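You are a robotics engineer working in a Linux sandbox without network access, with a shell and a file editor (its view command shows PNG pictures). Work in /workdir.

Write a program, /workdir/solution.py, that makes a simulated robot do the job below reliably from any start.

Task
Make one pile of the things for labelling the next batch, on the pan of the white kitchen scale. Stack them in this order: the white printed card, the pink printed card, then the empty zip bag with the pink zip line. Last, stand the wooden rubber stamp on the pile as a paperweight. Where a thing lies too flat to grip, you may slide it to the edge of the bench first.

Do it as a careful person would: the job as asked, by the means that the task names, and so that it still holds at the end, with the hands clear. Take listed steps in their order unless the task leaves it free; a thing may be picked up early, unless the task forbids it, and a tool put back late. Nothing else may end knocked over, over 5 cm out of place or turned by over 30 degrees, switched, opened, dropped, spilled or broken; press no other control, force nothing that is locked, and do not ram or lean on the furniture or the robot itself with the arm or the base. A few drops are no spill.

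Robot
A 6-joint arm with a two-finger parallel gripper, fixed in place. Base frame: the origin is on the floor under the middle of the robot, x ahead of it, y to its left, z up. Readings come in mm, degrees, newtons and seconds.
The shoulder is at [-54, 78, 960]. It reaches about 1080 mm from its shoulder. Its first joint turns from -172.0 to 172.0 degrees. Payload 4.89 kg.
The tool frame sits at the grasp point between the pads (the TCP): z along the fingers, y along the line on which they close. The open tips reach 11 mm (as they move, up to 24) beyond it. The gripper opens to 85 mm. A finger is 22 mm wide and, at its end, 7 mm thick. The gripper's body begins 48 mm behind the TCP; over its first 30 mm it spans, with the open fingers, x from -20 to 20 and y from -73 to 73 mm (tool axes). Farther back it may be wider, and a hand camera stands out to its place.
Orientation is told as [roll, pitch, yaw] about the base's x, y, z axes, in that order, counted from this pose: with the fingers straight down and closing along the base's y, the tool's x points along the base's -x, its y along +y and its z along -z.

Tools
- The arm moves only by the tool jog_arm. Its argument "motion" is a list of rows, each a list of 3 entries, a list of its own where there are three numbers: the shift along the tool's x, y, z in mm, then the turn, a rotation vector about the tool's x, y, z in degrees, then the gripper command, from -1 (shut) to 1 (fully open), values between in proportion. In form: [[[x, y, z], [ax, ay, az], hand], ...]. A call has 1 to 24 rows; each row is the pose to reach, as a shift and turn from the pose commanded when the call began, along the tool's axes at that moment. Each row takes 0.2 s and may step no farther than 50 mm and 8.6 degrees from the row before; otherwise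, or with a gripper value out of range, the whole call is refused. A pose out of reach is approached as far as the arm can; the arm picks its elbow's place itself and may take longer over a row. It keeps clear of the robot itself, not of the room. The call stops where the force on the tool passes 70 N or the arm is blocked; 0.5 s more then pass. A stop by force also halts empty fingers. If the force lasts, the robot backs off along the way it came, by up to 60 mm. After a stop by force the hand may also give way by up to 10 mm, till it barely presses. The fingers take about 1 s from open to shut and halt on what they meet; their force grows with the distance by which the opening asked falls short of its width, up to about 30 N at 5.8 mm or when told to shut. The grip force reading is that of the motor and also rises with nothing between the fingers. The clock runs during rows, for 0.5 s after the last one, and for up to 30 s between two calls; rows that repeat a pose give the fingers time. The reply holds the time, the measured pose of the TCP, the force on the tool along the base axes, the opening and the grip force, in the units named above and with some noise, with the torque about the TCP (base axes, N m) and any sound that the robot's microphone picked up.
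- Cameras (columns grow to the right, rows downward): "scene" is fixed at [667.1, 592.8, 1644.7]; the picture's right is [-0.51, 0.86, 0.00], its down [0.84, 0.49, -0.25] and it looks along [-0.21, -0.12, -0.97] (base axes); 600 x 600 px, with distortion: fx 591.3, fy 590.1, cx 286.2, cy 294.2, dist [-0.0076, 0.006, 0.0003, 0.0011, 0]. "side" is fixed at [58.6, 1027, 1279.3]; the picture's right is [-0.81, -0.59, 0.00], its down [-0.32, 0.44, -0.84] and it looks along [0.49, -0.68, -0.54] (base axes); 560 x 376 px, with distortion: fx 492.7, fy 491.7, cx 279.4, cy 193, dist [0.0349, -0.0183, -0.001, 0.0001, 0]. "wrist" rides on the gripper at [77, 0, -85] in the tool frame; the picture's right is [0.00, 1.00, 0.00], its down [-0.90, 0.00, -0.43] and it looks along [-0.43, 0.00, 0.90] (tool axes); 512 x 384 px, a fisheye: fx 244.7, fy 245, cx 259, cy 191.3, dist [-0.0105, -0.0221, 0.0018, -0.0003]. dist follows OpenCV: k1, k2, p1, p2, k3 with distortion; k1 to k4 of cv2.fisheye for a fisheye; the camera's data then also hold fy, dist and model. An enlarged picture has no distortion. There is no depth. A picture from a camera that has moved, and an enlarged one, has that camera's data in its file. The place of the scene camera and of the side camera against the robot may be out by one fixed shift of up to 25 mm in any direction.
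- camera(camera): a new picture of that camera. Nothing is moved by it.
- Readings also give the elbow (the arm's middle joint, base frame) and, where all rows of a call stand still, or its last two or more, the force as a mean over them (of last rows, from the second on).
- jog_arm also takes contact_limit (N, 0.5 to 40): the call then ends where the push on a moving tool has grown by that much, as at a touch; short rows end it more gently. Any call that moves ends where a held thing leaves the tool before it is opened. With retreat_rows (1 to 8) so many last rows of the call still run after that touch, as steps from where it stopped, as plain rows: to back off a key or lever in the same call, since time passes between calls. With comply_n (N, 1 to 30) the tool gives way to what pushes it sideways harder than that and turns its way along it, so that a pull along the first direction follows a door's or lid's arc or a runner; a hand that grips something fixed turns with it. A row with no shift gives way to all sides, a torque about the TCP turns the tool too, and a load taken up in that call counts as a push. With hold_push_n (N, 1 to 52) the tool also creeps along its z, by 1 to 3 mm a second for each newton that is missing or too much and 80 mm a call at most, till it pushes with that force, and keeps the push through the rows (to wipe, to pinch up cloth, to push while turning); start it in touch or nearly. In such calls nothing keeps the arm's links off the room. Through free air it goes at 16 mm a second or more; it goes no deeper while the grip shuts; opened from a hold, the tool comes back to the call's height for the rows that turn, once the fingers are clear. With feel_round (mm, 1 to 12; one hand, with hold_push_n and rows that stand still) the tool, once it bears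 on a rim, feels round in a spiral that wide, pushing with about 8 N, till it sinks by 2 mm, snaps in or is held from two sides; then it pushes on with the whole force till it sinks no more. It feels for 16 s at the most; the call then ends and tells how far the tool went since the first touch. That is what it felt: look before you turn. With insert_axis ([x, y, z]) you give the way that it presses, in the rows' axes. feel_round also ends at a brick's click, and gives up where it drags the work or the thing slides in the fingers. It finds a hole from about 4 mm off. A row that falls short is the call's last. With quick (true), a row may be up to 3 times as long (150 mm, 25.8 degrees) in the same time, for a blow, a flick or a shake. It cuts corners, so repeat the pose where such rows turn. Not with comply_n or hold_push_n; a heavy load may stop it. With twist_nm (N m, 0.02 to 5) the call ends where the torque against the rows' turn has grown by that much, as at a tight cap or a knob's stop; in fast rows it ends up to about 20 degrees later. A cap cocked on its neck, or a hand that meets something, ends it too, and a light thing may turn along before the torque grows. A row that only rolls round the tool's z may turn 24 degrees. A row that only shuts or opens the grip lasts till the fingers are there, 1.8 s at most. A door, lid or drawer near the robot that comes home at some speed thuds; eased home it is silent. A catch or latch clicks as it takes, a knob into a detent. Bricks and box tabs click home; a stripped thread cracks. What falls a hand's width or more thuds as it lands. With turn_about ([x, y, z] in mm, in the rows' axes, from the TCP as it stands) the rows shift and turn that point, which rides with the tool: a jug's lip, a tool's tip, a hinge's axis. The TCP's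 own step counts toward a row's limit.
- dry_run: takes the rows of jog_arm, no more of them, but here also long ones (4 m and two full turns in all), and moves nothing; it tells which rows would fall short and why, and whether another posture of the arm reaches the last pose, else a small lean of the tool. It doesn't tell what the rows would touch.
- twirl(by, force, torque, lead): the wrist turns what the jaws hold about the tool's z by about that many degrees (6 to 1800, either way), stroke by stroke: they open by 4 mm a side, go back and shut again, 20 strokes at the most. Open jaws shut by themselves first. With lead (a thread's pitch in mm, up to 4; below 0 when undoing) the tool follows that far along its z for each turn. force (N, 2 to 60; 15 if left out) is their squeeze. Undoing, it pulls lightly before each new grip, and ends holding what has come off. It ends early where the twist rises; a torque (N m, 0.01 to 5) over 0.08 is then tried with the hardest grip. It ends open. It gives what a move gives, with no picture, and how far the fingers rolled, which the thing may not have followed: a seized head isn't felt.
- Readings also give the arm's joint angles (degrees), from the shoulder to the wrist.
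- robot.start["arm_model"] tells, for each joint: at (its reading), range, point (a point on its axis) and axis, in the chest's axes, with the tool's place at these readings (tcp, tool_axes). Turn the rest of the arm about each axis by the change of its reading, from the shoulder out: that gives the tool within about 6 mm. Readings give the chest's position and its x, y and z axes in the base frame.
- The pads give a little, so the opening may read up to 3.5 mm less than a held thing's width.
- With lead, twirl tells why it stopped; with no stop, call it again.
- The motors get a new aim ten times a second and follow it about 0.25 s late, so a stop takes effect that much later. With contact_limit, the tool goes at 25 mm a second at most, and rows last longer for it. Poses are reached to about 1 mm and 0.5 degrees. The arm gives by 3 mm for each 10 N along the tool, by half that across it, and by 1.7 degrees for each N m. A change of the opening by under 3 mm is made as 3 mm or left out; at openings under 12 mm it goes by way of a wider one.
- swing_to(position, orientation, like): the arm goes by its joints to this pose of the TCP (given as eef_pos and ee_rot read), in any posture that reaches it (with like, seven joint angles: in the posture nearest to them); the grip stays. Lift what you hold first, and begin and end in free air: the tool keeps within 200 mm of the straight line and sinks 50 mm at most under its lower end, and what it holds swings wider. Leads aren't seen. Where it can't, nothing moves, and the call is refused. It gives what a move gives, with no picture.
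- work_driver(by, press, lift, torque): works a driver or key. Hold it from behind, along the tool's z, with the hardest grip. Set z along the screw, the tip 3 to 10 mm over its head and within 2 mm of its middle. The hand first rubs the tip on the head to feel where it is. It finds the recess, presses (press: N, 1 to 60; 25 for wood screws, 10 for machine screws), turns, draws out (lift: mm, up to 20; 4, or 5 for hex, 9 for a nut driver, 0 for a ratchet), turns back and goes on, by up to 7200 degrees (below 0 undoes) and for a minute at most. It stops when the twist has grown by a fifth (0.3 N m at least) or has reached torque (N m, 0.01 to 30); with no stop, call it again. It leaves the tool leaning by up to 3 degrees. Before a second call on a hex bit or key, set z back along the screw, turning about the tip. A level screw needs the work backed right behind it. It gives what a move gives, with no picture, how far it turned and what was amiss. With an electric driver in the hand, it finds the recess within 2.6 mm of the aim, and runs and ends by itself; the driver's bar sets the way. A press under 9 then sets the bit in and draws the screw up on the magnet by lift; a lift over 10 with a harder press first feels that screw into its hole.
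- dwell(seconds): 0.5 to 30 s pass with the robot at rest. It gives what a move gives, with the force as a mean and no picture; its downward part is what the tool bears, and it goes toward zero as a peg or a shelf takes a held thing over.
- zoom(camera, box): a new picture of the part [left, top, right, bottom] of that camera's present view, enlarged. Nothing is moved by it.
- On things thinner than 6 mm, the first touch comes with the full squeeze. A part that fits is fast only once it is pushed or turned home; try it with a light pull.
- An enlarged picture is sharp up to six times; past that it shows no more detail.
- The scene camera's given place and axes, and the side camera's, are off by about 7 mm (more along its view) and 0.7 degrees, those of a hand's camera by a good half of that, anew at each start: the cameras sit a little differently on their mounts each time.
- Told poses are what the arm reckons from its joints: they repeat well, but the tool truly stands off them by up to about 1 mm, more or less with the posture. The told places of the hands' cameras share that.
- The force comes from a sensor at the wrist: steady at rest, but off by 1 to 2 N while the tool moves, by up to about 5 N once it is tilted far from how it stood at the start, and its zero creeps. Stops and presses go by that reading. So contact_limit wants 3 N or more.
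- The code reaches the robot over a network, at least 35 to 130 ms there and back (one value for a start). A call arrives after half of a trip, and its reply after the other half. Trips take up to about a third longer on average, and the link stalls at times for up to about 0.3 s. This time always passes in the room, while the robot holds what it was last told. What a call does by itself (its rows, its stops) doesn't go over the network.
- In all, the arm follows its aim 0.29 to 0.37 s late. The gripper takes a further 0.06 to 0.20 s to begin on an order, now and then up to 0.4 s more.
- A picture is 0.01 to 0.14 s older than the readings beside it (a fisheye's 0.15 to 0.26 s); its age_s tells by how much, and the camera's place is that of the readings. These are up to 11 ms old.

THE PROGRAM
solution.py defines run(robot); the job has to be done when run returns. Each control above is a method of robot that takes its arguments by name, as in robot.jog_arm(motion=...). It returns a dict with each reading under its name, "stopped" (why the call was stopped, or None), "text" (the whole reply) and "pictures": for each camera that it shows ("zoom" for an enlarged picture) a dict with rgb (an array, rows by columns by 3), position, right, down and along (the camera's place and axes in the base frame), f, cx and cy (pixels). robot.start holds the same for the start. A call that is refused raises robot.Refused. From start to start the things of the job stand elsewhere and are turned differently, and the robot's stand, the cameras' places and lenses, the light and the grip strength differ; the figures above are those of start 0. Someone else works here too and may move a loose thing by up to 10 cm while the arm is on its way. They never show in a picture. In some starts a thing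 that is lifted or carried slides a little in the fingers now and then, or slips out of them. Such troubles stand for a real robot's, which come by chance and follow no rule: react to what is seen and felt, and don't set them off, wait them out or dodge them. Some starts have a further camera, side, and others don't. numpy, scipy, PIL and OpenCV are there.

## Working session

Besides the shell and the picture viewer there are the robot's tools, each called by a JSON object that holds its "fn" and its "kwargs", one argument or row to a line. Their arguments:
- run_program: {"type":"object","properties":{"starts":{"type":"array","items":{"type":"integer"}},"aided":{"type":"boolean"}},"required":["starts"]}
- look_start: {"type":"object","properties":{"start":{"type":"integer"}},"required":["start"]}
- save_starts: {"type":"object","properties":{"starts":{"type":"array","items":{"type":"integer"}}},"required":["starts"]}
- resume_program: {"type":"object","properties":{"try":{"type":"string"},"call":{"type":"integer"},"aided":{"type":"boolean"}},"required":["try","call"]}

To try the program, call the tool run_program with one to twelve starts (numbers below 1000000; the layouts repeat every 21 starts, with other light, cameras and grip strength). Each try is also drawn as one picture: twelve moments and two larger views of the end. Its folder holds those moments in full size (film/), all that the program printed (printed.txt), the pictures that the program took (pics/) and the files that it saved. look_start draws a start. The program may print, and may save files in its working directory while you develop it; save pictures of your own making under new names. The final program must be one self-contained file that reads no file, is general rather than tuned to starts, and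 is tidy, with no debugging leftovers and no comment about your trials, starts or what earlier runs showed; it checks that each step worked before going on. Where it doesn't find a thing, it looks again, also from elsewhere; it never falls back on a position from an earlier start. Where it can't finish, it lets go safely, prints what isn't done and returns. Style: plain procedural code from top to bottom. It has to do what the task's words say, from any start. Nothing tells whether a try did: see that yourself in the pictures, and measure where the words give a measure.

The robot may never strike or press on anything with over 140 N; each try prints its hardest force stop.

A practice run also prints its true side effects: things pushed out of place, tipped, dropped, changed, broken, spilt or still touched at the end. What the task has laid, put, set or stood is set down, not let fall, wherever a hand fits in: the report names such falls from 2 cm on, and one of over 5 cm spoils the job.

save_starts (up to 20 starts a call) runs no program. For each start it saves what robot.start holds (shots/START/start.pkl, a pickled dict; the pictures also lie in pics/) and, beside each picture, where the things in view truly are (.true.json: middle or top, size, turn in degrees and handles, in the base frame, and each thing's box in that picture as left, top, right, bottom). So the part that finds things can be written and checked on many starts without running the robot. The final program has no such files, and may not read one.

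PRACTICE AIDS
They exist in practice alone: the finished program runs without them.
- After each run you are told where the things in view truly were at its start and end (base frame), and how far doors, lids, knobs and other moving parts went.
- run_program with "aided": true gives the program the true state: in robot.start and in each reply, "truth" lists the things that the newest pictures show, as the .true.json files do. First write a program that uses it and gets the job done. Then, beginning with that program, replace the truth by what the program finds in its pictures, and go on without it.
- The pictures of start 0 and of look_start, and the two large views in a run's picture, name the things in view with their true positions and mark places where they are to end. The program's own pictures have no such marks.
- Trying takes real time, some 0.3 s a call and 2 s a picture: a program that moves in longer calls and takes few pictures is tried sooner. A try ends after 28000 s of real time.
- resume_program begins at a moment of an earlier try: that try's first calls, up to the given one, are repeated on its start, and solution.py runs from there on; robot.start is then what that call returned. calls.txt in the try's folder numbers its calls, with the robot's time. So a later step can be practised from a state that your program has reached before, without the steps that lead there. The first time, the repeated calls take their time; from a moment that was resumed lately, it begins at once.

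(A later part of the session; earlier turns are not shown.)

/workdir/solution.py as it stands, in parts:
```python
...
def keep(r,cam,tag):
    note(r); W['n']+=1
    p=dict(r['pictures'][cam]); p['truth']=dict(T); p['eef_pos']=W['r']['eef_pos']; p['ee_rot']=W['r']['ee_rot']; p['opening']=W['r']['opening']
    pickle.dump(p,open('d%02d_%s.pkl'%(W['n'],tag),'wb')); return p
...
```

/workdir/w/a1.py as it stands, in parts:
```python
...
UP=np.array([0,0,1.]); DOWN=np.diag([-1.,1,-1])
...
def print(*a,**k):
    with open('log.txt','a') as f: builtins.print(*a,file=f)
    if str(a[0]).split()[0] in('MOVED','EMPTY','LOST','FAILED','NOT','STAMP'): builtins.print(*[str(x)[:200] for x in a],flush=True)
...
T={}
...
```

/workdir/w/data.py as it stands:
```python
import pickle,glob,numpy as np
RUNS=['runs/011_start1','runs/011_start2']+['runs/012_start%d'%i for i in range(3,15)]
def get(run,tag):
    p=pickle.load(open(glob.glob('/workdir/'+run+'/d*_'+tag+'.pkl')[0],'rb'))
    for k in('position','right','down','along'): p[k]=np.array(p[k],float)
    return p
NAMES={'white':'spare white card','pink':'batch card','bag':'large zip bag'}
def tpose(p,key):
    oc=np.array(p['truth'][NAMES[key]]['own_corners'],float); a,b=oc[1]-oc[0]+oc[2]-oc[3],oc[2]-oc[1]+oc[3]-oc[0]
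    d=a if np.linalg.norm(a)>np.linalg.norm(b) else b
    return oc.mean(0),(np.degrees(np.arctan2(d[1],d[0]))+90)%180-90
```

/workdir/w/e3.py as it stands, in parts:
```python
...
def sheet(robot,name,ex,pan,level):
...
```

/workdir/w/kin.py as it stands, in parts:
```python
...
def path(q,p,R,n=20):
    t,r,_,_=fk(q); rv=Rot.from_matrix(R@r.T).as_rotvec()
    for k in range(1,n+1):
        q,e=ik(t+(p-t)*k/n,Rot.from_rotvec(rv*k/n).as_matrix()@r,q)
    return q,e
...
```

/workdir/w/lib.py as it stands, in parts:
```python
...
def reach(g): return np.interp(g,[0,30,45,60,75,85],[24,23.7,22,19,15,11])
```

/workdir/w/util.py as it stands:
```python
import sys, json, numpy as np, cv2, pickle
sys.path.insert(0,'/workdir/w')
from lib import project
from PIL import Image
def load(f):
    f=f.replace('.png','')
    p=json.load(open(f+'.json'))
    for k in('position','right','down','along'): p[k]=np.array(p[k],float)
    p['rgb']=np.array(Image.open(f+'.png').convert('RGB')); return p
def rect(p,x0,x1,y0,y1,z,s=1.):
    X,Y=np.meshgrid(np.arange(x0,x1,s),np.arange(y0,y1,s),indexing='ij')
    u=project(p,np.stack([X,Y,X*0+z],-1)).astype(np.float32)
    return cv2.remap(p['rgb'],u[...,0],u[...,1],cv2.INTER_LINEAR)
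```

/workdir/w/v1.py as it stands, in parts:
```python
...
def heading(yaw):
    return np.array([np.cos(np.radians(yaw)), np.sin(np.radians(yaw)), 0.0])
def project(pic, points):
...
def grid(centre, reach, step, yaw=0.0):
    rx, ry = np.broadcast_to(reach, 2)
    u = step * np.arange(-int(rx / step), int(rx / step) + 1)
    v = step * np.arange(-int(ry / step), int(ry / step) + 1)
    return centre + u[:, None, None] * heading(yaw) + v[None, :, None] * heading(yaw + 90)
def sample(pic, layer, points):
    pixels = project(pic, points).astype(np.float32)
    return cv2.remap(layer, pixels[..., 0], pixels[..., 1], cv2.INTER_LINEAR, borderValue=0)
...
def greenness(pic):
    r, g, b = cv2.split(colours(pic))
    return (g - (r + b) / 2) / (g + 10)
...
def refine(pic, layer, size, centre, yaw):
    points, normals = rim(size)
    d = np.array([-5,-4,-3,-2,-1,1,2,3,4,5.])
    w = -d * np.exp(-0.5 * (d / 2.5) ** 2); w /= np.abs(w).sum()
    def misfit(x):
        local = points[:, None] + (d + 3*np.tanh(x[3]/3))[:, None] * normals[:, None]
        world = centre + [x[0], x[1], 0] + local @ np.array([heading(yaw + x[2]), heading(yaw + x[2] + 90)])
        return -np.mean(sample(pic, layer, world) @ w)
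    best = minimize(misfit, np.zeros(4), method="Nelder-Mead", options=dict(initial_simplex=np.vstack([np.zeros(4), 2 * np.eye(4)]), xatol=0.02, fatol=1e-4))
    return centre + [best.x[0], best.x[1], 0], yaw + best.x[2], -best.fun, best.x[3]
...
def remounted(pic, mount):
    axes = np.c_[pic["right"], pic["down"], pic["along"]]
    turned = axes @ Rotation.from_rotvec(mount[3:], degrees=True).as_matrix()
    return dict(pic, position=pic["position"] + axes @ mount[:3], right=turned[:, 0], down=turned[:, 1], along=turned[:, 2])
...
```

```bash
cd /workdir && cat > w/t3.py <<'EOF'
import sys,time,json; sys.path.insert(0,'w')
from data import *; from v1 import *
np.set_printoptions(precision=1,suppress=True,linewidth=250)
M=pickle.load(open('w/mounts.pkl','rb'))
ims=[]
for tag in ['survey','white_over','bag_over']:
  print(tag)
  for i,r in enumerate(RUNS[:12:2]):
    i*=2
    s=get(r,'survey'); c=s['truth']['spare white card']['centre']; ex=c[0]-125
    p=remounted(get(r,tag),M[i+1])
    P=grid(np.array([ex+6,p['position'][1],720.]),(18,90),1.)
    g=np.median(sample(p,greenness(p),P),1)
    print((g*100).astype(int))
print(np.arange(-12,25))
for i,r in enumerate(RUNS[:12]):
    p=remounted(get(r,'stamp_around'),M[i+1]); t=p['truth']['rubber stamp']; c=np.array(t['centre']);c[2]=720
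    im=cv2.resize(p['rgb'],None,fx=3,fy=3,interpolation=cv2.INTER_CUBIC)
    def draw(P,col):
        for u in project(p,P): cv2.circle(im,(int(u[0]*3+1),int(u[1]*3+1)),2,col,-1)
    for z in (0,5,10,15,20):
        draw([c+a*31*heading(t['yaw'])+b*16*heading(t['yaw']+90)+z*UP for a in(-1,1) for b in(-1,1)],(255,0,0))
    draw([c+z*UP+s*rad*np.array([0,1,0]) for z,rad in[(25,8),(35,8),(45,11),(55,16),(61,16.5),(70,14),(78,0)] for s in(-1,1)],(0,255,255))
    ims.append(im[330:930,560:1010])
cv2.imwrite('w/m.png',np.vstack([np.hstack(ims[:4]),np.hstack(ims[4:8])])[...,::-1])
for r in RUNS:
    p=get(r,'stamp_pre'); h=cv2.cvtColor(p['rgb'],cv2.COLOR_RGB2HSV); c=np.array(p['truth']['rubber stamp']['handles'][0]); u=project(p,c).astype(int)
    print(np.percentile(h[u[1]-14:u[1]+14,u[0]-14:u[0]+14].reshape(-1,3),[2,50,98],axis=0).T.astype(int).tolist(), end=' ')
    p=get(r,'white_pile'); h=cv2.cvtColor(p['rgb'],cv2.COLOR_RGB2HSV); pan=np.array(p['truth']['kitchen scale pan']['top'])
    print('bowl',np.median(sample(p,h,grid(pan+[192,-20,0],25,2)).reshape(-1,3),0),'pan',np.median(sample(p,h,grid(pan+[0,60,0],10,2)).reshape(-1,3),0),'cloth',np.median(sample(p,h,grid(pan+[0,-130,-18],10,2)).reshape(-1,3),0))
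EOF
python3 w/t3.py
```

```text
survey
[31 31 31 31 31 30 30 28 27 25 24 21 18 15 14 12 13 12 12 13 13 13 14 15 17 18 21 23 24 25 27 28 29 29 29 30 30]
[31 30 30 29 29 29 28 27 26 25 23 22 20 17 14 13 12 12 12 12 12 12 12 13 13 14 17 20 22 24 25 26 27 28 29 29 29]
[31 31 31 30 30 29 29 28 27 26 25 24 22 20 17 15 14 13 13 14 13 13 14 14 15 16 18 20 22 24 26 27 28 29 29 30 30]
[30 30 30 30 30 29 28 27 25 24 21 19 16 13 12 12 12 12 13 13 13 13 13 14 15 18 21 23 24 26 27 28 28 28 29 29 29]
[32 32 32 31 31 30 29 28 28 26 25 23 20 18 16 14 13 12 13 14 14 14 15 15 17 18 21 23 24 25 27 28 29 29 30 30 30]
[32 32 32 32 32 32 31 31 30 28 27 25 23 20 17 16 15 15 15 15 15 15 16 16 16 18 20 23 25 26 27 29 30 31 31 31 31]
white_over
[31 31 31 30 30 30 30 30 29 26 24 21 17 14 12 12 12 13 13 13 13 13 13 13 15 19 23 25 27 29 30 30 30 29 29 29 29]
[30 29 30 30 30 30 30 29 27 25 22 18 14 12 11 11 11 11 11 12 12 12 12 13 15 19 23 25 27 28 29 29 29 29 29 29 29]
[31 31 31 31 31 31 31 30 30 29 27 24 21 18 15 13 12 12 12 12 13 13 13 14 15 16 20 24 26 27 29 29 30 30 30 30 30]
[29 30 30 30 30 30 29 29 27 25 23 19 15 13 12 11 11 11 11 11 11 12 12 12 13 17 21 24 26 27 28 29 29 29 29 28 28]
[32 31 31 31 31 31 31 31 30 29 28 26 24 20 17 15 13 12 12 13 13 13 14 14 14 16 20 23 25 27 28 29 30 30 30 30 30]
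[33 33 33 33 32 33 33 33 32 31 30 29 26 23 19 16 15 14 14 14 14 15 15 15 15 16 18 21 25 27 29 30 31 31 31 31 31]
bag_over
[31 31 31 31 31 31 31 31 31 29 27 24 22 18 15 13 12 11 12 12 12 12 12 12 13 15 19 22 24 26 27 29 29 29 29 29 30]
[30 30 30 30 30 30 30 29 27 25 23 20 16 12 11 10 10 10 11 11 11 11 12 12 14 18 21 24 25 27 28 28 29 29 29 29 29]
[31 31 31 31 31 31 31 31 31 29 27 24 21 18 15 13 12 12 12 12 12 12 12 13 14 16 19 22 24 26 28 29 29 29 29 30 30]
[30 30 30 29 29 28 27 25 22 20 16 13 11 11 11 11 11 11 11 12 12 12 14 18 21 23 25 26 27 28 28 28 29 29 29 28 29]
[31 31 31 31 31 31 31 31 30 29 27 25 23 20 17 15 13 12 12 12 12 12 13 14 15 17 20 23 25 27 28 29 29 30 30 30 30]
[32 32 32 32 32 32 32 32 30 29 27 25 21 18 15 14 14 14 14 14 14 14 15 15 17 20 23 25 27 29 30 31 31 31 31 31 32]
[-12 -11 -10  -9  -8  -7  -6  -5  -4  -3  -2  -1   0   1   2   3   4   5   6   7   8   9  10  11  12  13  14  15  16  17  18  19  20  21  22  23  24]
[[13, 14, 15], [119, 161, 178], [151, 201, 252]] bowl [ 23. 185. 255.] pan [ 16.  49. 255.] cloth [ 53. 113.  72.]
[[14, 15, 16], [99, 143, 158], [154, 188, 218]] bowl [ 23. 189. 244.] pan [ 19.  32. 230.] cloth [ 59. 109.  61.]
[[14, 15, 16], [88, 136, 157], [88, 126, 186]] bowl [ 24. 201. 230.] pan [113.   5. 221.] cloth [ 68. 118.  59.]
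[[14, 16, 18], [80, 131, 158], [97, 160, 209]] bowl [ 25. 186. 254.] pan [ 44.   6. 240.] cloth [ 66. 117.  67.]
[[13, 14, 19], [116, 157, 174], [100, 135, 182]] bowl [ 30. 159. 255.] pan [  4.   0. 255.] cloth [60. 98. 82.]
[[14, 15, 15], [112, 155, 172], [114, 157, 220]] bowl [ 25. 166. 255.] pan [ 21.  30. 246.] cloth [ 56. 112.  71.]
[[12, 14, 15], [95, 148, 170], [115, 162, 202]] bowl [ 27. 172. 255.] pan [ 28.   7. 255.] cloth [ 61. 101.  73.]
[[15, 16, 17], [124, 154, 168], [94, 120, 167]] bowl [ 27. 155. 236.] pan [ 44.  15. 243.] cloth [ 61. 110.  69.]
[[14, 14, 17], [96, 157, 176], [155, 213, 255]] bowl [ 27. 151. 255.] pan [ 30.  19. 255.] cloth [ 55. 111.  75.]
[[13, 14, 16], [94, 145, 168], [110, 164, 206]] bowl [ 24. 186. 223.] pan [ 17.  21. 207.] cloth [ 61. 109.  56.]
[[14, 15, 17], [98, 152, 171], [127, 182, 254]] bowl [ 30. 137. 255.] pan [ 23.   1. 255.] cloth [ 57. 108.  82.]
[[14, 15, 19], [96, 145, 171], [94, 131, 186]] bowl [ 23. 204. 219.] pan [ 21.  18. 212.] cloth [ 63. 115.  54.]
[[14, 14, 15], [127, 159, 173], [102, 143, 191]] bowl [ 23. 194. 243.] pan [ 17.  28. 234.] cloth [ 60. 105.  68.]
[[13, 14, 15], [86, 140, 160], [147, 195, 235]] bowl [ 22. 204. 238.] pan [ 12.  20. 234.] cloth [ 63. 109.  61.]
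```

View /workdir/w/m.png

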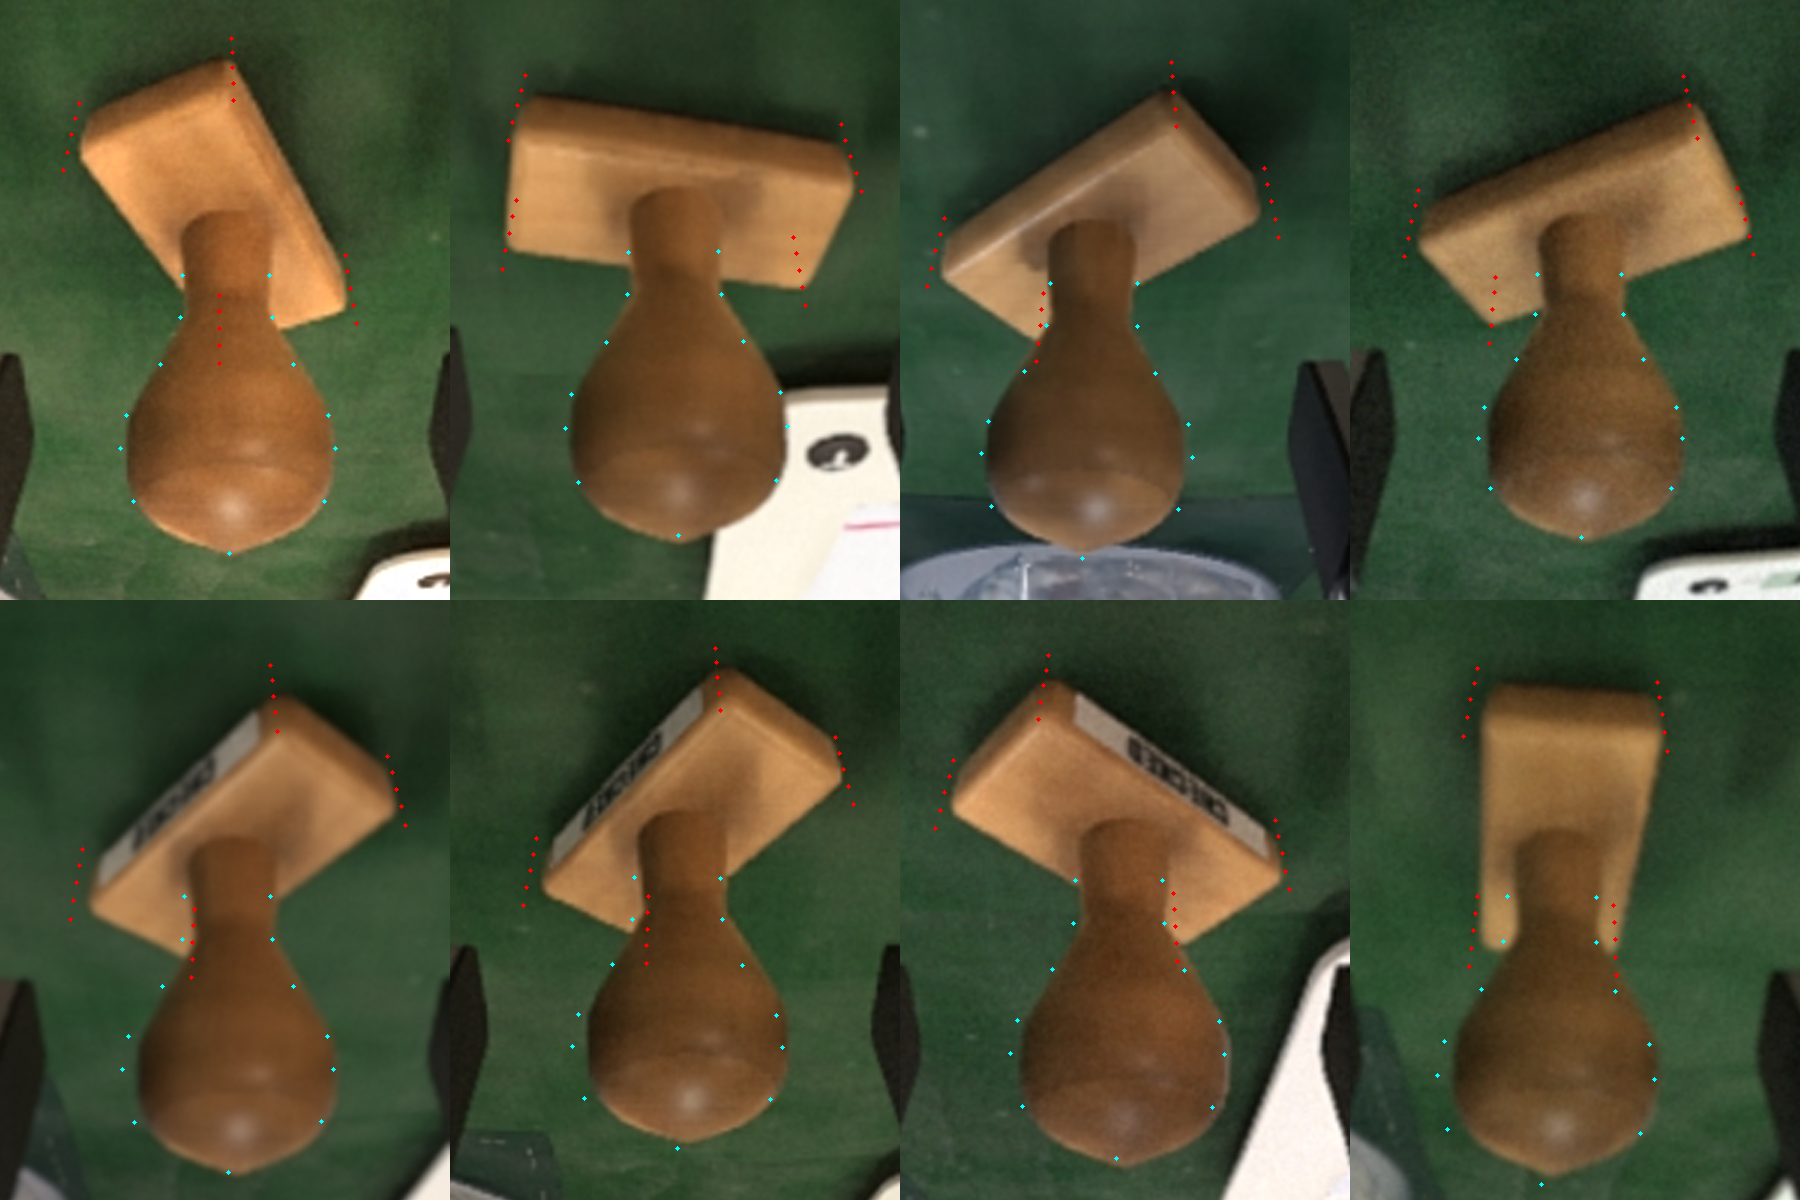

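```bash
cd /workdir && python3 - <<'EOF'
import json,glob
for i in range(21):
    T={}
    for f in glob.glob('shots/%d/pics/*.true.json'%i)+glob.glob('shots/%d/pics/*.true.json'%(i+21)):
        t=json.load(open(f)); t=t['things'] if isinstance(t,dict) else t
        for x in t: T[x['name']]=x
    print(i,T['spare white card']['centre'][:2],T['rubber stamp']['centre'][:2],end=' | ')
print(); print({k:{a:b for a,b in v.items() if a in('centre','size','top','foot_top_z')} for k,v in T.items()})
EOF
cat > w/sol.py <<'EOF'
"""Pile the white card, the pink card and the zip bag on the scale's pan, then stand the stamp on top.

Each sheet is slid over the bench's edge, taken by its faces and laid down far end first.
Lengths are in mm, angles in degrees, places in the robot's base frame.
"""

from types import SimpleNamespace

import cv2
import numpy as np
from scipy.optimize import least_squares, minimize
from scipy.spatial.transform import Rotation

UP = np.array([0.0, 0.0, 1.0])
FINGERS_DOWN = np.diag([-1.0, 1.0, -1.0])

# The workplace. Outlines are length, width and corner radius.
BENCH = 720.0
EDGE_TAPE = 14.0
CARD = (127.0, 76.0, 0.0)
BAG = (125.0, 85.0, 0.0)
SCALE = (220.0, 170.0, 15.0)
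PAN_LEVEL = BENCH + 18.0
PAN_SHIFT = 18.0
KNOB_HEIGHT = 62.0

# Heights of the tool, tilts of the fingers below level, and finger openings.
TRAVEL_LEVEL = BENCH + 305.0
HOVER = 140.0
SCOOP_TILT = 22.0
LAY_TILT = 46.0
PRESS_GAP = 30.0
SCOOP_GAP = 50.0
STAMP_GAP = 70.0
WIDE = 85.0

ANY_YAW = np.arange(-90, 90, 5)


class Unfinished(Exception):
    """A step could not be done."""


# ---------------------------------------------------------------- geometry


def heading(yaw):
    return np.array([np.cos(np.radians(yaw)), np.sin(np.radians(yaw)), 0.0])


def wrapped(angle, period=360.0):
    return (angle + period / 2) % period - period / 2


def at_level(point, z):
    return np.array([point[0], point[1], z], float)


def apart(a, b):
    return float(np.hypot(a[0] - b[0], a[1] - b[1]))


def outside(points, size, centre, yaw):
    """Distance of points from a rounded rectangle, negative within it."""
    local = (points - centre) @ np.c_[heading(yaw), heading(yaw + 90)]
    beyond = np.abs(local) - np.array(size[:2]) / 2 + size[2]
    return np.linalg.norm(np.maximum(beyond, 0), axis=-1) + np.minimum(beyond.max(-1), 0) - size[2]


def rim(size, centre, yaw, count=30):
    """Points along the four straight sides of an outline, and their outward normals."""
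    points, normals = [], []
    for side in range(4):
        normal, along = heading(yaw + 90 * side), heading(yaw + 90 * side + 90)
        half = size[1 - side % 2] / 2 - size[2] - 3
        points += [centre + normal * size[side % 2] / 2 + t * along for t in np.linspace(-half, half, count)]
        normals += [normal] * count
    return np.array(points), np.array(normals)


def edgewise(yaw, tilt):
    """Tool axes with the fingers pointing along yaw, tilt below level, one finger over the other."""
    z = heading(yaw) * np.cos(np.radians(tilt)) - UP * np.sin(np.radians(tilt))
    x = heading(yaw + 90)
    return np.c_[x, np.cross(z, x), z]


def leaning(yaw, lean=0.0):
    """Tool axes with the fingers side by side, pointing down and by lean towards yaw."""
    return Rotation.from_euler("yz", [-lean, yaw], degrees=True).as_matrix() @ FINGERS_DOWN


def tip_reach(gap):
    """How far the fingertips reach beyond the TCP at this opening."""
    return np.interp(gap, [0, 30, 45, 60, 75, 85], [24, 23.7, 22, 19, 15, 11])


def by_lower_tip(tip, axes, gap):
    """The TCP's place when the lower fingertip of an edgewise tool is at tip."""
    return tip - tip_reach(gap) * axes[:, 2] + gap / 2 * axes[:, 1]


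def inland(job, points):
    """How far points lie inside the bench's edge."""
    return (points - job.edge) @ heading(job.inward)


def on_scale(job, point):
    return outside(point, SCALE, job.scale, job.scale_yaw) < 0


def pan_centre(job):
    return job.scale + PAN_SHIFT * heading(job.scale_yaw)


def pile_yaw(job):
    """The direction of the pan's side that leads most nearly away from the bench's edge."""
    return job.inward + wrapped(job.scale_yaw - job.inward, 90)


# ---------------------------------------------------------------- arm


def tool_pose(job):
    turn = Rotation.from_euler("xyz", job.reading["ee_rot"], degrees=True)
    return np.array(job.reading["eef_pos"], float), turn.as_matrix() @ FINGERS_DOWN


def follow(job, stops, **options):
    """Go straight through stops (place, axes, opening, mm per row). False if halted or out of reach."""
    place, axes = tool_pose(job)
    rows = []
    for goal, goal_axes, gap, pace in stops:
        turn = Rotation.from_matrix(axes.T @ goal_axes).as_rotvec()
        count = int(max(np.linalg.norm(goal - place) / pace, np.degrees(np.linalg.norm(turn)) / 7.5)) + 1
        for part in np.arange(1, count + 1) / count:
            rows.append((place + part * (goal - place), axes @ Rotation.from_rotvec(part * turn).as_matrix(), gap))
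        place, axes = goal, goal_axes
    for first in range(0, len(rows), 24):
        place, axes = tool_pose(job)
        batch = rows[first:first + 24]
        motion = [[(axes.T @ (goal - place)).tolist(),
                   Rotation.from_matrix(axes.T @ goal_axes).as_rotvec(degrees=True).tolist(),
                   float(2 * gap / WIDE - 1)] for goal, goal_axes, gap in batch]
        job.reading = job.robot.jog_arm(motion=motion, **options)
        job.gap = batch[-1][2]
        if job.reading["stopped"] or apart(tool_pose(job)[0], batch[-1][0]) > 6:
            return False
    return True


def move(job, place, axes=None, gap=None, pace=42, **options):
    axes = tool_pose(job)[1] if axes is None else axes
    return follow(job, [(place, axes, job.gap if gap is None else gap, pace)], **options)


def rise(job, level):
    place = tool_pose(job)[0]
    if place[2] < level - 5:
        move(job, at_level(place, level))


def travel(job, place, axes, gap, level):
    """Go to place by a way that keeps at level or above."""
    start, start_axes = tool_pose(job)
    stops = [(at_level(start, level), start_axes, job.gap, 42)] if start[2] < level - 5 else []
    if place[2] < level - 5:
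        stops.append((at_level(place, level), axes, gap, 42))
    return follow(job, stops + [(place, axes, gap, 42)])


def set_fingers(job, gap):
    """Open or shut on the spot and return the opening reached."""
    place, axes = tool_pose(job)
    follow(job, [(place, axes, gap, 42)] * 3)
    return job.reading["opening"]


def touch_down(job, depth):
    """Sink until something is felt. False if nothing is met within depth."""
    move(job, tool_pose(job)[0] - depth * UP, pace=4, contact_limit=3)
    return bool(job.reading["stopped"])


def holding(job):
    return job.gap == 0 and job.reading["opening"] > 0.7


# ---------------------------------------------------------------- pictures


def remounted(pic, mount):
    """The picture with its camera shifted and turned on its mount."""
    axes = np.c_[pic["right"], pic["down"], pic["along"]]
    turned = axes @ Rotation.from_rotvec(mount[3:], degrees=True).as_matrix()
    return dict(pic, position=pic["position"] + axes @ mount[:3],
                right=turned[:, 0], down=turned[:, 1], along=turned[:, 2])


def project(pic, points):
    offset = points - pic["position"]
    x, y, z = offset @ pic["right"], offset @ pic["down"], offset @ pic["along"]
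    k = np.append(pic.get("dist", []), np.zeros(4))
    radius = np.hypot(x, y) + 1e-9
    if pic.get("model") == "fisheye":
        t = np.arctan2(radius, z)
        gain = t * (1 + k[0] * t**2 + k[1] * t**4 + k[2] * t**6 + k[3] * t**8) / radius
    else:
        z = np.maximum(z, 1.0)
        t = np.minimum(radius / z, 1.0)
        gain = (1 + k[0] * t**2 + k[1] * t**4) / z
    return np.stack([pic["cx"] + pic["f"] * x * gain, pic["cy"] + pic.get("fy", pic["f"]) * y * gain], -1)


def grid(centre, reach, step, yaw=0.0):
    """Level points round centre; rows run along yaw."""
    along, across = (step * np.arange(-int(r / step), int(r / step) + 1) for r in np.broadcast_to(reach, 2))
    return centre + along[:, None, None] * heading(yaw) + across[None, :, None] * heading(yaw + 90)


def sample(pic, layer, points):
    """What a layer of the picture shows at these points of the room; 0 out of view."""
    pixels = project(pic, points).astype(np.float32)
    return cv2.remap(layer, pixels[..., 0], pixels[..., 1], cv2.INTER_LINEAR)


def snap(job):
    return remounted(job.robot.camera(camera="wrist")["pictures"]["wrist"], job.mount)


def enlarge(job, pic, centre, reach, yaw=0.0):
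    """A close-up of the area round centre in the present wrist picture, or that picture if it lies outside."""
    pixels = project(pic, grid(centre, reach, 4, yaw)).reshape(-1, 2)
    low = np.maximum(pixels.min(0), 0).astype(int)
    high = np.minimum(pixels.max(0) + 1, pic["rgb"].shape[1::-1]).astype(int)
    if (high - low).min() < 16:
        return pic
    return remounted(job.robot.zoom(camera="wrist", box=[*low.tolist(), *high.tolist()])["pictures"]["zoom"], job.mount)


def colours(pic):
    return cv2.GaussianBlur(pic["rgb"].astype(np.float32), (0, 0), 0.7)


def greenness(pic):
    red, green, blue = cv2.split(colours(pic))
    return (green - (red + blue) / 2) / (green + 10)


def paleness(pic):
    """1 on paper and the scale, -1 on the cloth, 0 where the hand or the lens's rim may hide them."""
    level = colours(pic).min(2)
    green = greenness(pic) > 0.2
    cloth = np.median(level[green]) if green.any() else 40.0
    white = max(np.percentile(level, 99), cloth + 80)
    pale = np.clip(((level - cloth) / (white - cloth) - 0.4) / 0.2, -1, 1).astype(np.float32)
    if pic.get("model") == "fisheye":
        rows, columns = np.indices(level.shape)
        pale[(rows > pic["cy"] + 20) & ~green & (pale < 0.5)] = 0
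        pale[np.hypot(rows - pic["cy"], columns - pic["cx"]) > pic["f"]] = 0
    return pale


def woodiness(pic):
    hue, saturation, value = cv2.split(cv2.cvtColor(colours(pic), cv2.COLOR_RGB2HSV))
    return ((hue > 16) & (hue < 42) & (saturation > 0.32) & (value > 50)).astype(np.float32)


def marks(pic, points, zipped):
    """Thin marks on a pale ground at points 1 mm apart: a pink zip line, or else dark print."""
    red, green, blue = cv2.split(sample(pic, colours(pic), points))
    brush = np.ones((7, 7), np.uint8)
    ground = cv2.morphologyEx(green, cv2.MORPH_CLOSE, brush)
    if zipped:
        mark = cv2.morphologyEx(red - green, cv2.MORPH_TOPHAT, brush) / (ground + 20) - 0.1
    else:
        mark = cv2.morphologyEx(red, cv2.MORPH_BLACKHAT, brush) / (ground + 20) - 0.05
    return cv2.GaussianBlur(np.maximum(mark, 0) * (ground > 100), (0, 0), 1.5)


def pinkness(job, pic, centre):
    """The paper's tint, from a close-up that holds nothing else and so is exposed for it."""
    close = enlarge(job, pic, centre, 24)
    rgb = sample(close, colours(close), grid(centre, 24, 1)).reshape(-1, 3)
    rgb = rgb[rgb[:, 1] <= np.median(rgb[:, 1])]
    return float(np.median((rgb[:, 0] + rgb[:, 2]) / (rgb[:, 1] + 1) - 2))


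# ---------------------------------------------------------------- finding things in a picture


def peaks(points, scores, yaws, least, spacing):
    """The best places in a stack of score maps, one map for each yaw, as (place, yaw, score)."""
    best, which = scores.max(0), scores.argmax(0)
    found = []
    while best.max() > least and len(found) < 10:
        at = np.unravel_index(best.argmax(), best.shape)
        found.append((points[at], float(yaws[which[at]]), float(best[at])))
        best[np.linalg.norm(points - points[at], axis=-1) < spacing] = 0
    return found


def fit_outline(pic, pale, size, centre, yaw):
    """Settle an outline on the pale area's borders; the score is the share of it that is seen."""
    offsets = np.arange(-5.0, 6.0)
    weights = -offsets * np.exp(-0.5 * (offsets / 2.5) ** 2)
    points, normals = rim(size, np.zeros(3), 0.0)

    def misfit(x):
        glow = 3 * np.tanh(x[3] / 3)
        local = points[:, None] + (offsets + glow)[:, None] * normals[:, None]
        probes = centre + [x[0], x[1], 0] + local @ np.array([heading(yaw + x[2]), heading(yaw + x[2] + 90), UP])
        return -np.mean(sample(pic, pale, probes) @ weights) / np.abs(weights).sum()

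    options = dict(initial_simplex=np.vstack([np.zeros(4), 2 * np.eye(4)]), xatol=0.03, fatol=1e-3)
    best = minimize(misfit, np.zeros(4), method="Nelder-Mead", options=options)
    return centre + [best.x[0], best.x[1], 0], yaw + best.x[2], -best.fun


def outlines(pic, size, centre, reach, least, yaws=ANY_YAW):
    """Pale things of this size within reach of centre, best first, as (centre, yaw, score)."""
    step, blur = 3, 4.0
    pale = paleness(pic)
    margin = int((np.hypot(size[0], size[1]) / 2 + 3 * blur) / step)
    points = grid(centre, reach + margin * step, step)
    chart = sample(pic, pale, points)
    scores = []
    for yaw in yaws:
        distance = outside(grid(np.zeros(3), margin * step, step), size, np.zeros(3), yaw)
        kernel = -distance * np.exp(-0.5 * (distance / blur) ** 2)
        scores.append(cv2.matchTemplate(chart, (kernel / np.abs(kernel).sum()).astype(np.float32), cv2.TM_CCORR))
    rough = peaks(points[margin:-margin, margin:-margin], np.array(scores), yaws, 0.7 * least, 0.8 * size[1])
    fits = [fit_outline(pic, pale, size, place, yaw) for place, yaw, _ in rough]
    return sorted((fit for fit in fits if fit[2] > least), key=lambda fit: -fit[2])


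def marked_places(pic, sheet, centre, reach):
    """Where the sheet's own print or zip line shows, on any ground, as (centre, yaw, score)."""
    margin = 76
    points = grid(centre, reach + margin, 1)
    chart = marks(pic, points, sheet.zipped)
    middle = (np.array(sheet.marks.shape[::-1]) - 1) / 2
    yaws = np.arange(-180, 180, 3)
    scores = []
    for yaw in yaws:
        turn = cv2.getRotationMatrix2D(middle.tolist(), float(yaw), 1.0)
        turn[:, 2] += margin - middle
        pattern, area = (cv2.warpAffine(layer, turn, (2 * margin + 1,) * 2)
                         for layer in (sheet.marks, np.ones_like(sheet.marks)))
        own = np.sum(pattern**2)
        seen = cv2.matchTemplate(chart**2, area, cv2.TM_CCORR)
        scores.append(cv2.matchTemplate(chart, pattern, cv2.TM_CCORR) / np.sqrt(own * np.maximum(seen, 0.1 * own)))
    return peaks(points[margin:-margin, margin:-margin], np.array(scores), yaws, 0.65, 40)


def has_zip_line(close, centre, yaw):
    line = marks(close, grid(centre, (58, 34), 1, yaw), True)
    return np.median(line, axis=1).max() > 0.03


def find_edge(pic, centre):
    """The bench's edge on the robot's side of centre, from its dark tape, as (point, inward yaw) or None."""
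    layer = np.where(paleness(pic) > -0.5, 0.3, greenness(pic)).astype(np.float32)
    best = (0.08, None)
    for yaw in np.arange(-20, 20.1, 0.5):
        points = grid(at_level(centre, BENCH) - 100 * heading(yaw), (150, 200), 1, yaw)[:, ::4]
        profile = np.percentile(sample(pic, layer, points), (35, 65), axis=1).mean(0)
        step = np.convolve(profile, np.r_[np.ones(6), 0, -np.ones(6)] / 6, "valid")
        if step.max() > best[0]:
            best = (step.max(), (points[step.argmax() + 6].mean(0) - EDGE_TAPE * heading(yaw), yaw))
    return best[1]


def stamp_parts():
    """Corner points of the stamp's block, neck and knob, from the middle of its foot."""
    block = [[x, y, z] for x in (-30.5, 30.5) for y in (-15.5, 15.5) for z in (5, 16)]
    profiles = [(16, 7.5), (35, 7.5)], [(35, 7.5), (52, 15), (62, 16), (71, 12), (78, 1)]
    turned = [[r * heading(a) + z * UP for z, r in profile for a in range(0, 360, 30)] for profile in profiles]
    return [np.array(part) for part in [block] + turned]


def fit_stamp(pic, wood, blob, level):
    """Fit the standing stamp's silhouette to the wood round blob, as (foot, score)."""
    points = grid(blob, 110, 1)
    seen = sample(pic, wood, points) > 0.5
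    eye, parts = pic["position"], stamp_parts()

    def misfit(x):
        drawn = np.zeros(seen.shape, np.uint8)
        for part in parts:
            rays = at_level(x, level) + part @ np.array([heading(x[2]), heading(x[2] + 90), UP]) - eye
            shadow = eye + rays * ((blob[2] - eye[2]) / rays[:, 2])[:, None] - points[0, 0]
            cv2.fillConvexPoly(drawn, cv2.convexHull((16 * shadow[:, 1::-1]).astype(np.int32)), 1, shift=4)
        return -np.sum(seen & (drawn > 0)) / max(np.sum(seen | (drawn > 0)), 1)

    guesses = [np.array([blob[0], blob[1], yaw]) for yaw in (0, 45, 90, 135)]
    fits = [minimize(misfit, guess, method="Nelder-Mead",
                     options=dict(initial_simplex=guess + np.vstack([np.zeros(3), np.diag([8, 8, 20])]), xatol=0.2))
            for guess in guesses]
    best = min(fits, key=lambda fit: fit.fun)
    return at_level(best.x, level), -best.fun


def spot_stamp(job, pic, centre, reach):
    """The foot of the stamp standing within reach of centre, or None."""
    wood = woodiness(pic)
    points = grid(at_level(centre, BENCH + 35), reach, 2)
    chart = (sample(pic, wood, points) > 0.5) & (inland(job, points) > -20)
    count, labels = cv2.connectedComponents(chart.astype(np.uint8))
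    blobs = [points[labels == label] for label in range(1, count)]
    fits = []
    for blob in (blob.mean(0) for blob in blobs if 200 < len(blob) < 2500):
        foot, score = fit_stamp(pic, wood, blob, BENCH)
        fits.append(fit_stamp(pic, wood, blob, PAN_LEVEL + 2) if on_scale(job, foot) else (foot, score))
    foot, score = max(fits, key=lambda fit: fit[1], default=(None, 0))
    return foot if score > 0.65 else None
EOF
cat > w/t4.py <<'EOF'
import sys,time,json; sys.path.insert(0,'w')
from data import *; from sol import *
from util import load
np.set_printoptions(precision=1,suppress=True,linewidth=250)
M=pickle.load(open('w/mounts.pkl','rb'))
jobs=[]
t=time.time()
for i,r in enumerate(RUNS[:12]):
    p=remounted(get(r,'survey'),M[i+1]); c=np.array(p['truth']['spare white card']['centre']); pan=np.array(p['truth']['kitchen scale pan']['top'])
    e=find_edge(p,c)
    sh=outlines(p,CARD,at_level(c,721),330,0.3); sc=outlines(p,SCALE,at_level(c,738),420,0.3)
    job=SimpleNamespace(edge=e[0],inward=e[1],scale=pan-[18,0,0],scale_yaw=0); jobs.append(job)
    st=spot_stamp(job,p,c,650)
    print(i+1,'edge %.1f %.1f'%(e[0][0]-c[0]+125,e[1]),'sheets',[round(f[2],2) for f in sh],'scale',[(round(f[2],2),int(apart(f[0],job.scale))) for f in sc],'stamp',None if st is None else (st-p['truth']['rubber stamp']['centre'])[:2])
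print(time.time()-t)
import sol
f0=sol.fit_stamp; log=[]
def fs(*a):
    r=f0(*a); log.append(round(r[1],2)); return r
sol.fit_stamp=fs
for tag in ['stamp_over','stamp_pre','stamp_around','stamp_end']:
    E=[]; log.clear()
    for i,r in enumerate(RUNS[:12]):
        p=remounted(get(r,tag),M[i+1]); c=np.array(p['truth']['rubber stamp']['centre'])
        st=spot_stamp(jobs[i],p,c,200); E.append([99,99] if st is None else (st-c)[:2])
    print(tag,log); print(np.array(E).T)
EOF
python3 w/t4.py
```

```text
0 [490.0, 660.0] [524.0, 339.0] | 1 [540.0, 560.0] [513.0, 246.0] | 2 [490.0, 560.0] [583.0, 294.0] | 3 [490.0, 610.0] [471.0, 101.0] | 4 [440.0, 610.0] [407.0, 330.0] | 5 [490.0, 560.0] [495.0, 220.0] | 6 [440.0, 610.0] [384.0, 262.0] | 7 [540.0, 560.0] [668.0, 264.0] | 8 [440.0, 560.0] [490.0, 212.0] | 9 [540.0, 560.0] [568.0, 196.0] | 10 [490.0, 610.0] [566.0, 133.0] | 11 [490.0, 660.0] [497.0, 106.0] | 12 [490.0, 660.0] [502.0, 173.0] | 13 [540.0, 610.0] [481.0, 31.0] | 14 [440.0, 560.0] [510.0, 221.0] | 15 [490.0, 610.0] [410.0, 277.0] | 16 [440.0, 660.0] [357.0, 113.0] | 17 [490.0, 560.0] [441.0, 279.0] | 18 [440.0, 610.0] [375.0, 377.0] | 19 [440.0, 610.0] [480.0, 171.0] | 20 [440.0, 560.0] [602.0, 232.0] | 
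{'spare white card': {'centre': [440.0, 560.0, 722.0]}, 'kitchen scale pan': {'top': [723.0, 395.0, 738.0], 'size': [146.0, 140.0]}, 'batch card': {'centre': [440.0, 460.0, 722.0]}, 'large zip bag': {'centre': [458.0, 680.0, 721.0]}, 'rubber stamp': {'centre': [602.0, 232.0, 759.0], 'size': [62.0, 32.0, 78.0], 'foot_top_z': [720.0, 798.0]}, 'kitchen scale tare button': {'centre': [619.0, 340.0, 739.0]}, 'mixed cracker bag': {'centre': [647.0, 103.0, 770.0], 'size': [62.0, 92.0, 20.0], 'foot_top_z': [723.0, 817.0]}, 'kitchen scale': {'centre': [705.0, 395.0, 729.0], 'size': [170.0, 220.0, 18.0], 'foot_top_z': [720.0, 738.0]}, 'spoon': {'centre': [705.0, 520.0, 729.0], 'size': [189.0, 39.0, 18.0], 'foot_top_z': [720.0, 738.0]}}
1 edge -60.8 10.5 sheets [np.float64(0.96), np.float64(0.96), np.float64(0.95), np.float64(0.94), np.float64(0.7), np.float64(0.41), np.float64(0.35)] scale [(np.float64(0.58), 1), (np.float64(0.43), 334)] stamp [0.6 1. ]
2 edge -55.2 10.0 sheets [np.float64(0.95), np.float64(0.95), np.float64(0.95), np.float64(0.94), np.float64(0.94), np.float64(0.94), np.float64(0.7), np.float64(0.39), np.float64(0.31)] scale [(np.float64(0.59), 0), (np.float64(0.4), 333)] stamp [-0.7 -1. ]
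3 edge -60.8 12.0 sheets [np.float64(0.95), np.float64(0.95), np.float64(0.95), np.float64(0.95), np.float64(0.9), np.float64(0.7), np.float64(0.4), np.float64(0.34)] scale [(np.float64(0.6), 1), (np.float64(0.44), 333)] stamp None
4 edge -67.0 10.0 sheets [np.float64(0.94), np.float64(0.94), np.float64(0.94), np.float64(0.94), np.float64(0.93), np.float64(0.9), np.float64(0.69), np.float64(0.39), np.float64(0.37)] scale [(np.float64(0.6), 1), (np.float64(0.42), 334)] stamp [-1.4 -0.7]
5 edge -63.1 11.5 sheets [np.float64(0.94), np.float64(0.94), np.float64(0.94), np.float64(0.94), np.float64(0.94), np.float64(0.69), np.float64(0.35), np.float64(0.33)] scale [(np.float64(0.54), 0), (np.float64(0.43), 333)] stamp [ 0.7 -0.5]
6 edge -62.1 13.0 sheets [np.float64(0.96), np.float64(0.96), np.float64(0.96), np.float64(0.95), np.float64(0.94), np.float64(0.94), np.float64(0.7), np.float64(0.4), np.float64(0.32), np.float64(0.3)] scale [(np.float64(0.62), 2), (np.float64(0.42), 334)] stamp [ 2.6 -2.8]
7 edge -60.5 11.0 sheets [np.float64(0.95), np.float64(0.95), np.float64(0.95), np.float64(0.92), np.float64(0.79), np.float64(0.7), np.float64(0.39), np.float64(0.34)] scale [(np.float64(0.58), 0), (np.float64(0.42), 334)] stamp [ 1.6 -1.7]
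8 edge -60.8 10.5 sheets [np.float64(0.93), np.float64(0.93), np.float64(0.93), np.float64(0.93), np.float64(0.93), np.float64(0.68), np.float64(0.36), np.float64(0.36)] scale [(np.float64(0.57), 3), (np.float64(0.42), 332)] stamp [-0.4 -5.4]
9 edge -60.2 11.5 sheets [np.float64(0.92), np.float64(0.92), np.float64(0.92), np.float64(0.92), np.float64(0.91), np.float64(0.67), np.float64(0.35), np.float64(0.33)] scale [(np.float64(0.54), 3), (np.float64(0.41), 335)] stamp [1.  3.6]
10 edge -58.6 11.0 sheets [np.float64(0.96), np.float64(0.96), np.float64(0.95), np.float64(0.9), np.float64(0.7), np.float64(0.39), np.float64(0.39), np.float64(0.35)] scale [(np.float64(0.66), 1), (np.float64(0.43), 334)] stamp [-1.8 -0.3]
11 edge -58.9 10.5 sheets [np.float64(0.96), np.float64(0.94), np.float64(0.94), np.float64(0.94), np.float64(0.69), np.float64(0.42), np.float64(0.36), np.float64(0.33)] scale [(np.float64(0.63), 0), (np.float64(0.42), 333)] stamp [-0.  0.]
12 edge -70.0 10.0 sheets [np.float64(0.95), np.float64(0.94), np.float64(0.94), np.float64(0.94), np.float64(0.89), np.float64(0.7), np.float64(0.41), np.float64(0.34)] scale [(np.float64(0.56), 1), (np.float64(0.43), 334)] stamp [-0.1 -2.2]
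12.789839029312134
stamp_over [np.float64(0.95), np.float64(0.44), np.float64(0.43), np.float64(0.95), np.float64(0.92), np.float64(0.93), np.float64(0.94), np.float64(0.81), np.float64(0.95), np.float64(0.92), np.float64(0.96), np.float64(0.92), np.float64(0.76), np.float64(0.9)]
[[ 0.   0.6  0.5 -0.7  0.8 -0.6  1.9 -0.3  0.2  2.1  0.   0.8]
 [ 0.4  0.7 -3.2  0.1  0.4 -0.1 -0.1 -0.6  0.1  0.3 -1.5 -1.5]]
stamp_pre [np.float64(0.91), np.float64(0.94), np.float64(0.92), np.float64(0.92), np.float64(0.93), np.float64(0.79), np.float64(0.94), np.float64(0.91), np.float64(0.93), np.float64(0.92), np.float64(0.92), np.float64(0.9)]
[[ 1.3  1.8  0.7 -0.5  1.9 -0.5  1.7 -0.5 -0.3  2.4  0.6  0.8]
 [ 0.1 -0.5 -0.4  0.6  0.9  0.5  0.3  0.7 -0.5  0.1  1.   0.5]]
stamp_around [np.float64(0.87), np.float64(0.93), np.float64(0.85), np.float64(0.9), np.float64(0.91), np.float64(0.9), np.float64(0.92), np.float64(0.86), np.float64(0.86), np.float64(0.91), np.float64(0.91), np.float64(0.88)]
[[ 1.3  2.5 -1.3  1.5  1.4 -1.7  3.8 -4.5 -2.1  3.3  0.3  3.3]
 [ 0.3  0.4  0.2  0.6  1.3  1.3  1.3  1.5 -0.5  1.2  1.1  0.5]]
stamp_end [np.float64(0.72), np.float64(0.78), np.float64(0.14), np.float64(0.8), np.float64(0.85), np.float64(0.87), np.float64(0.84), np.float64(0.88), np.float64(0.86), np.float64(0.74), np.float64(0.74), np.float64(0.78), np.float64(0.82), np.float64(0.13), np.float64(0.73), np.float64(0.75), np.float64(0.14), np.float64(0.9), np.float64(0.87), np.float64(0.74), np.float64(0.76), np.float64(0.31), np.float64(0.13), np.float64(0.79), np.float64(0.8), np.float64(0.82), np.float64(0.85), np.float64(0.88), np.float64(0.83)]
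[[ 0.4  0.4 -0.7 -1.  -0.6 -0.5  0.3  1.1  0.7  1.  -0.7  0.3]
 [ 0.1  0.2 -1.4  0.3 -0.3 -0.6  1.3 -0.8 -0.4  0.9  0.3  0.1]]
```

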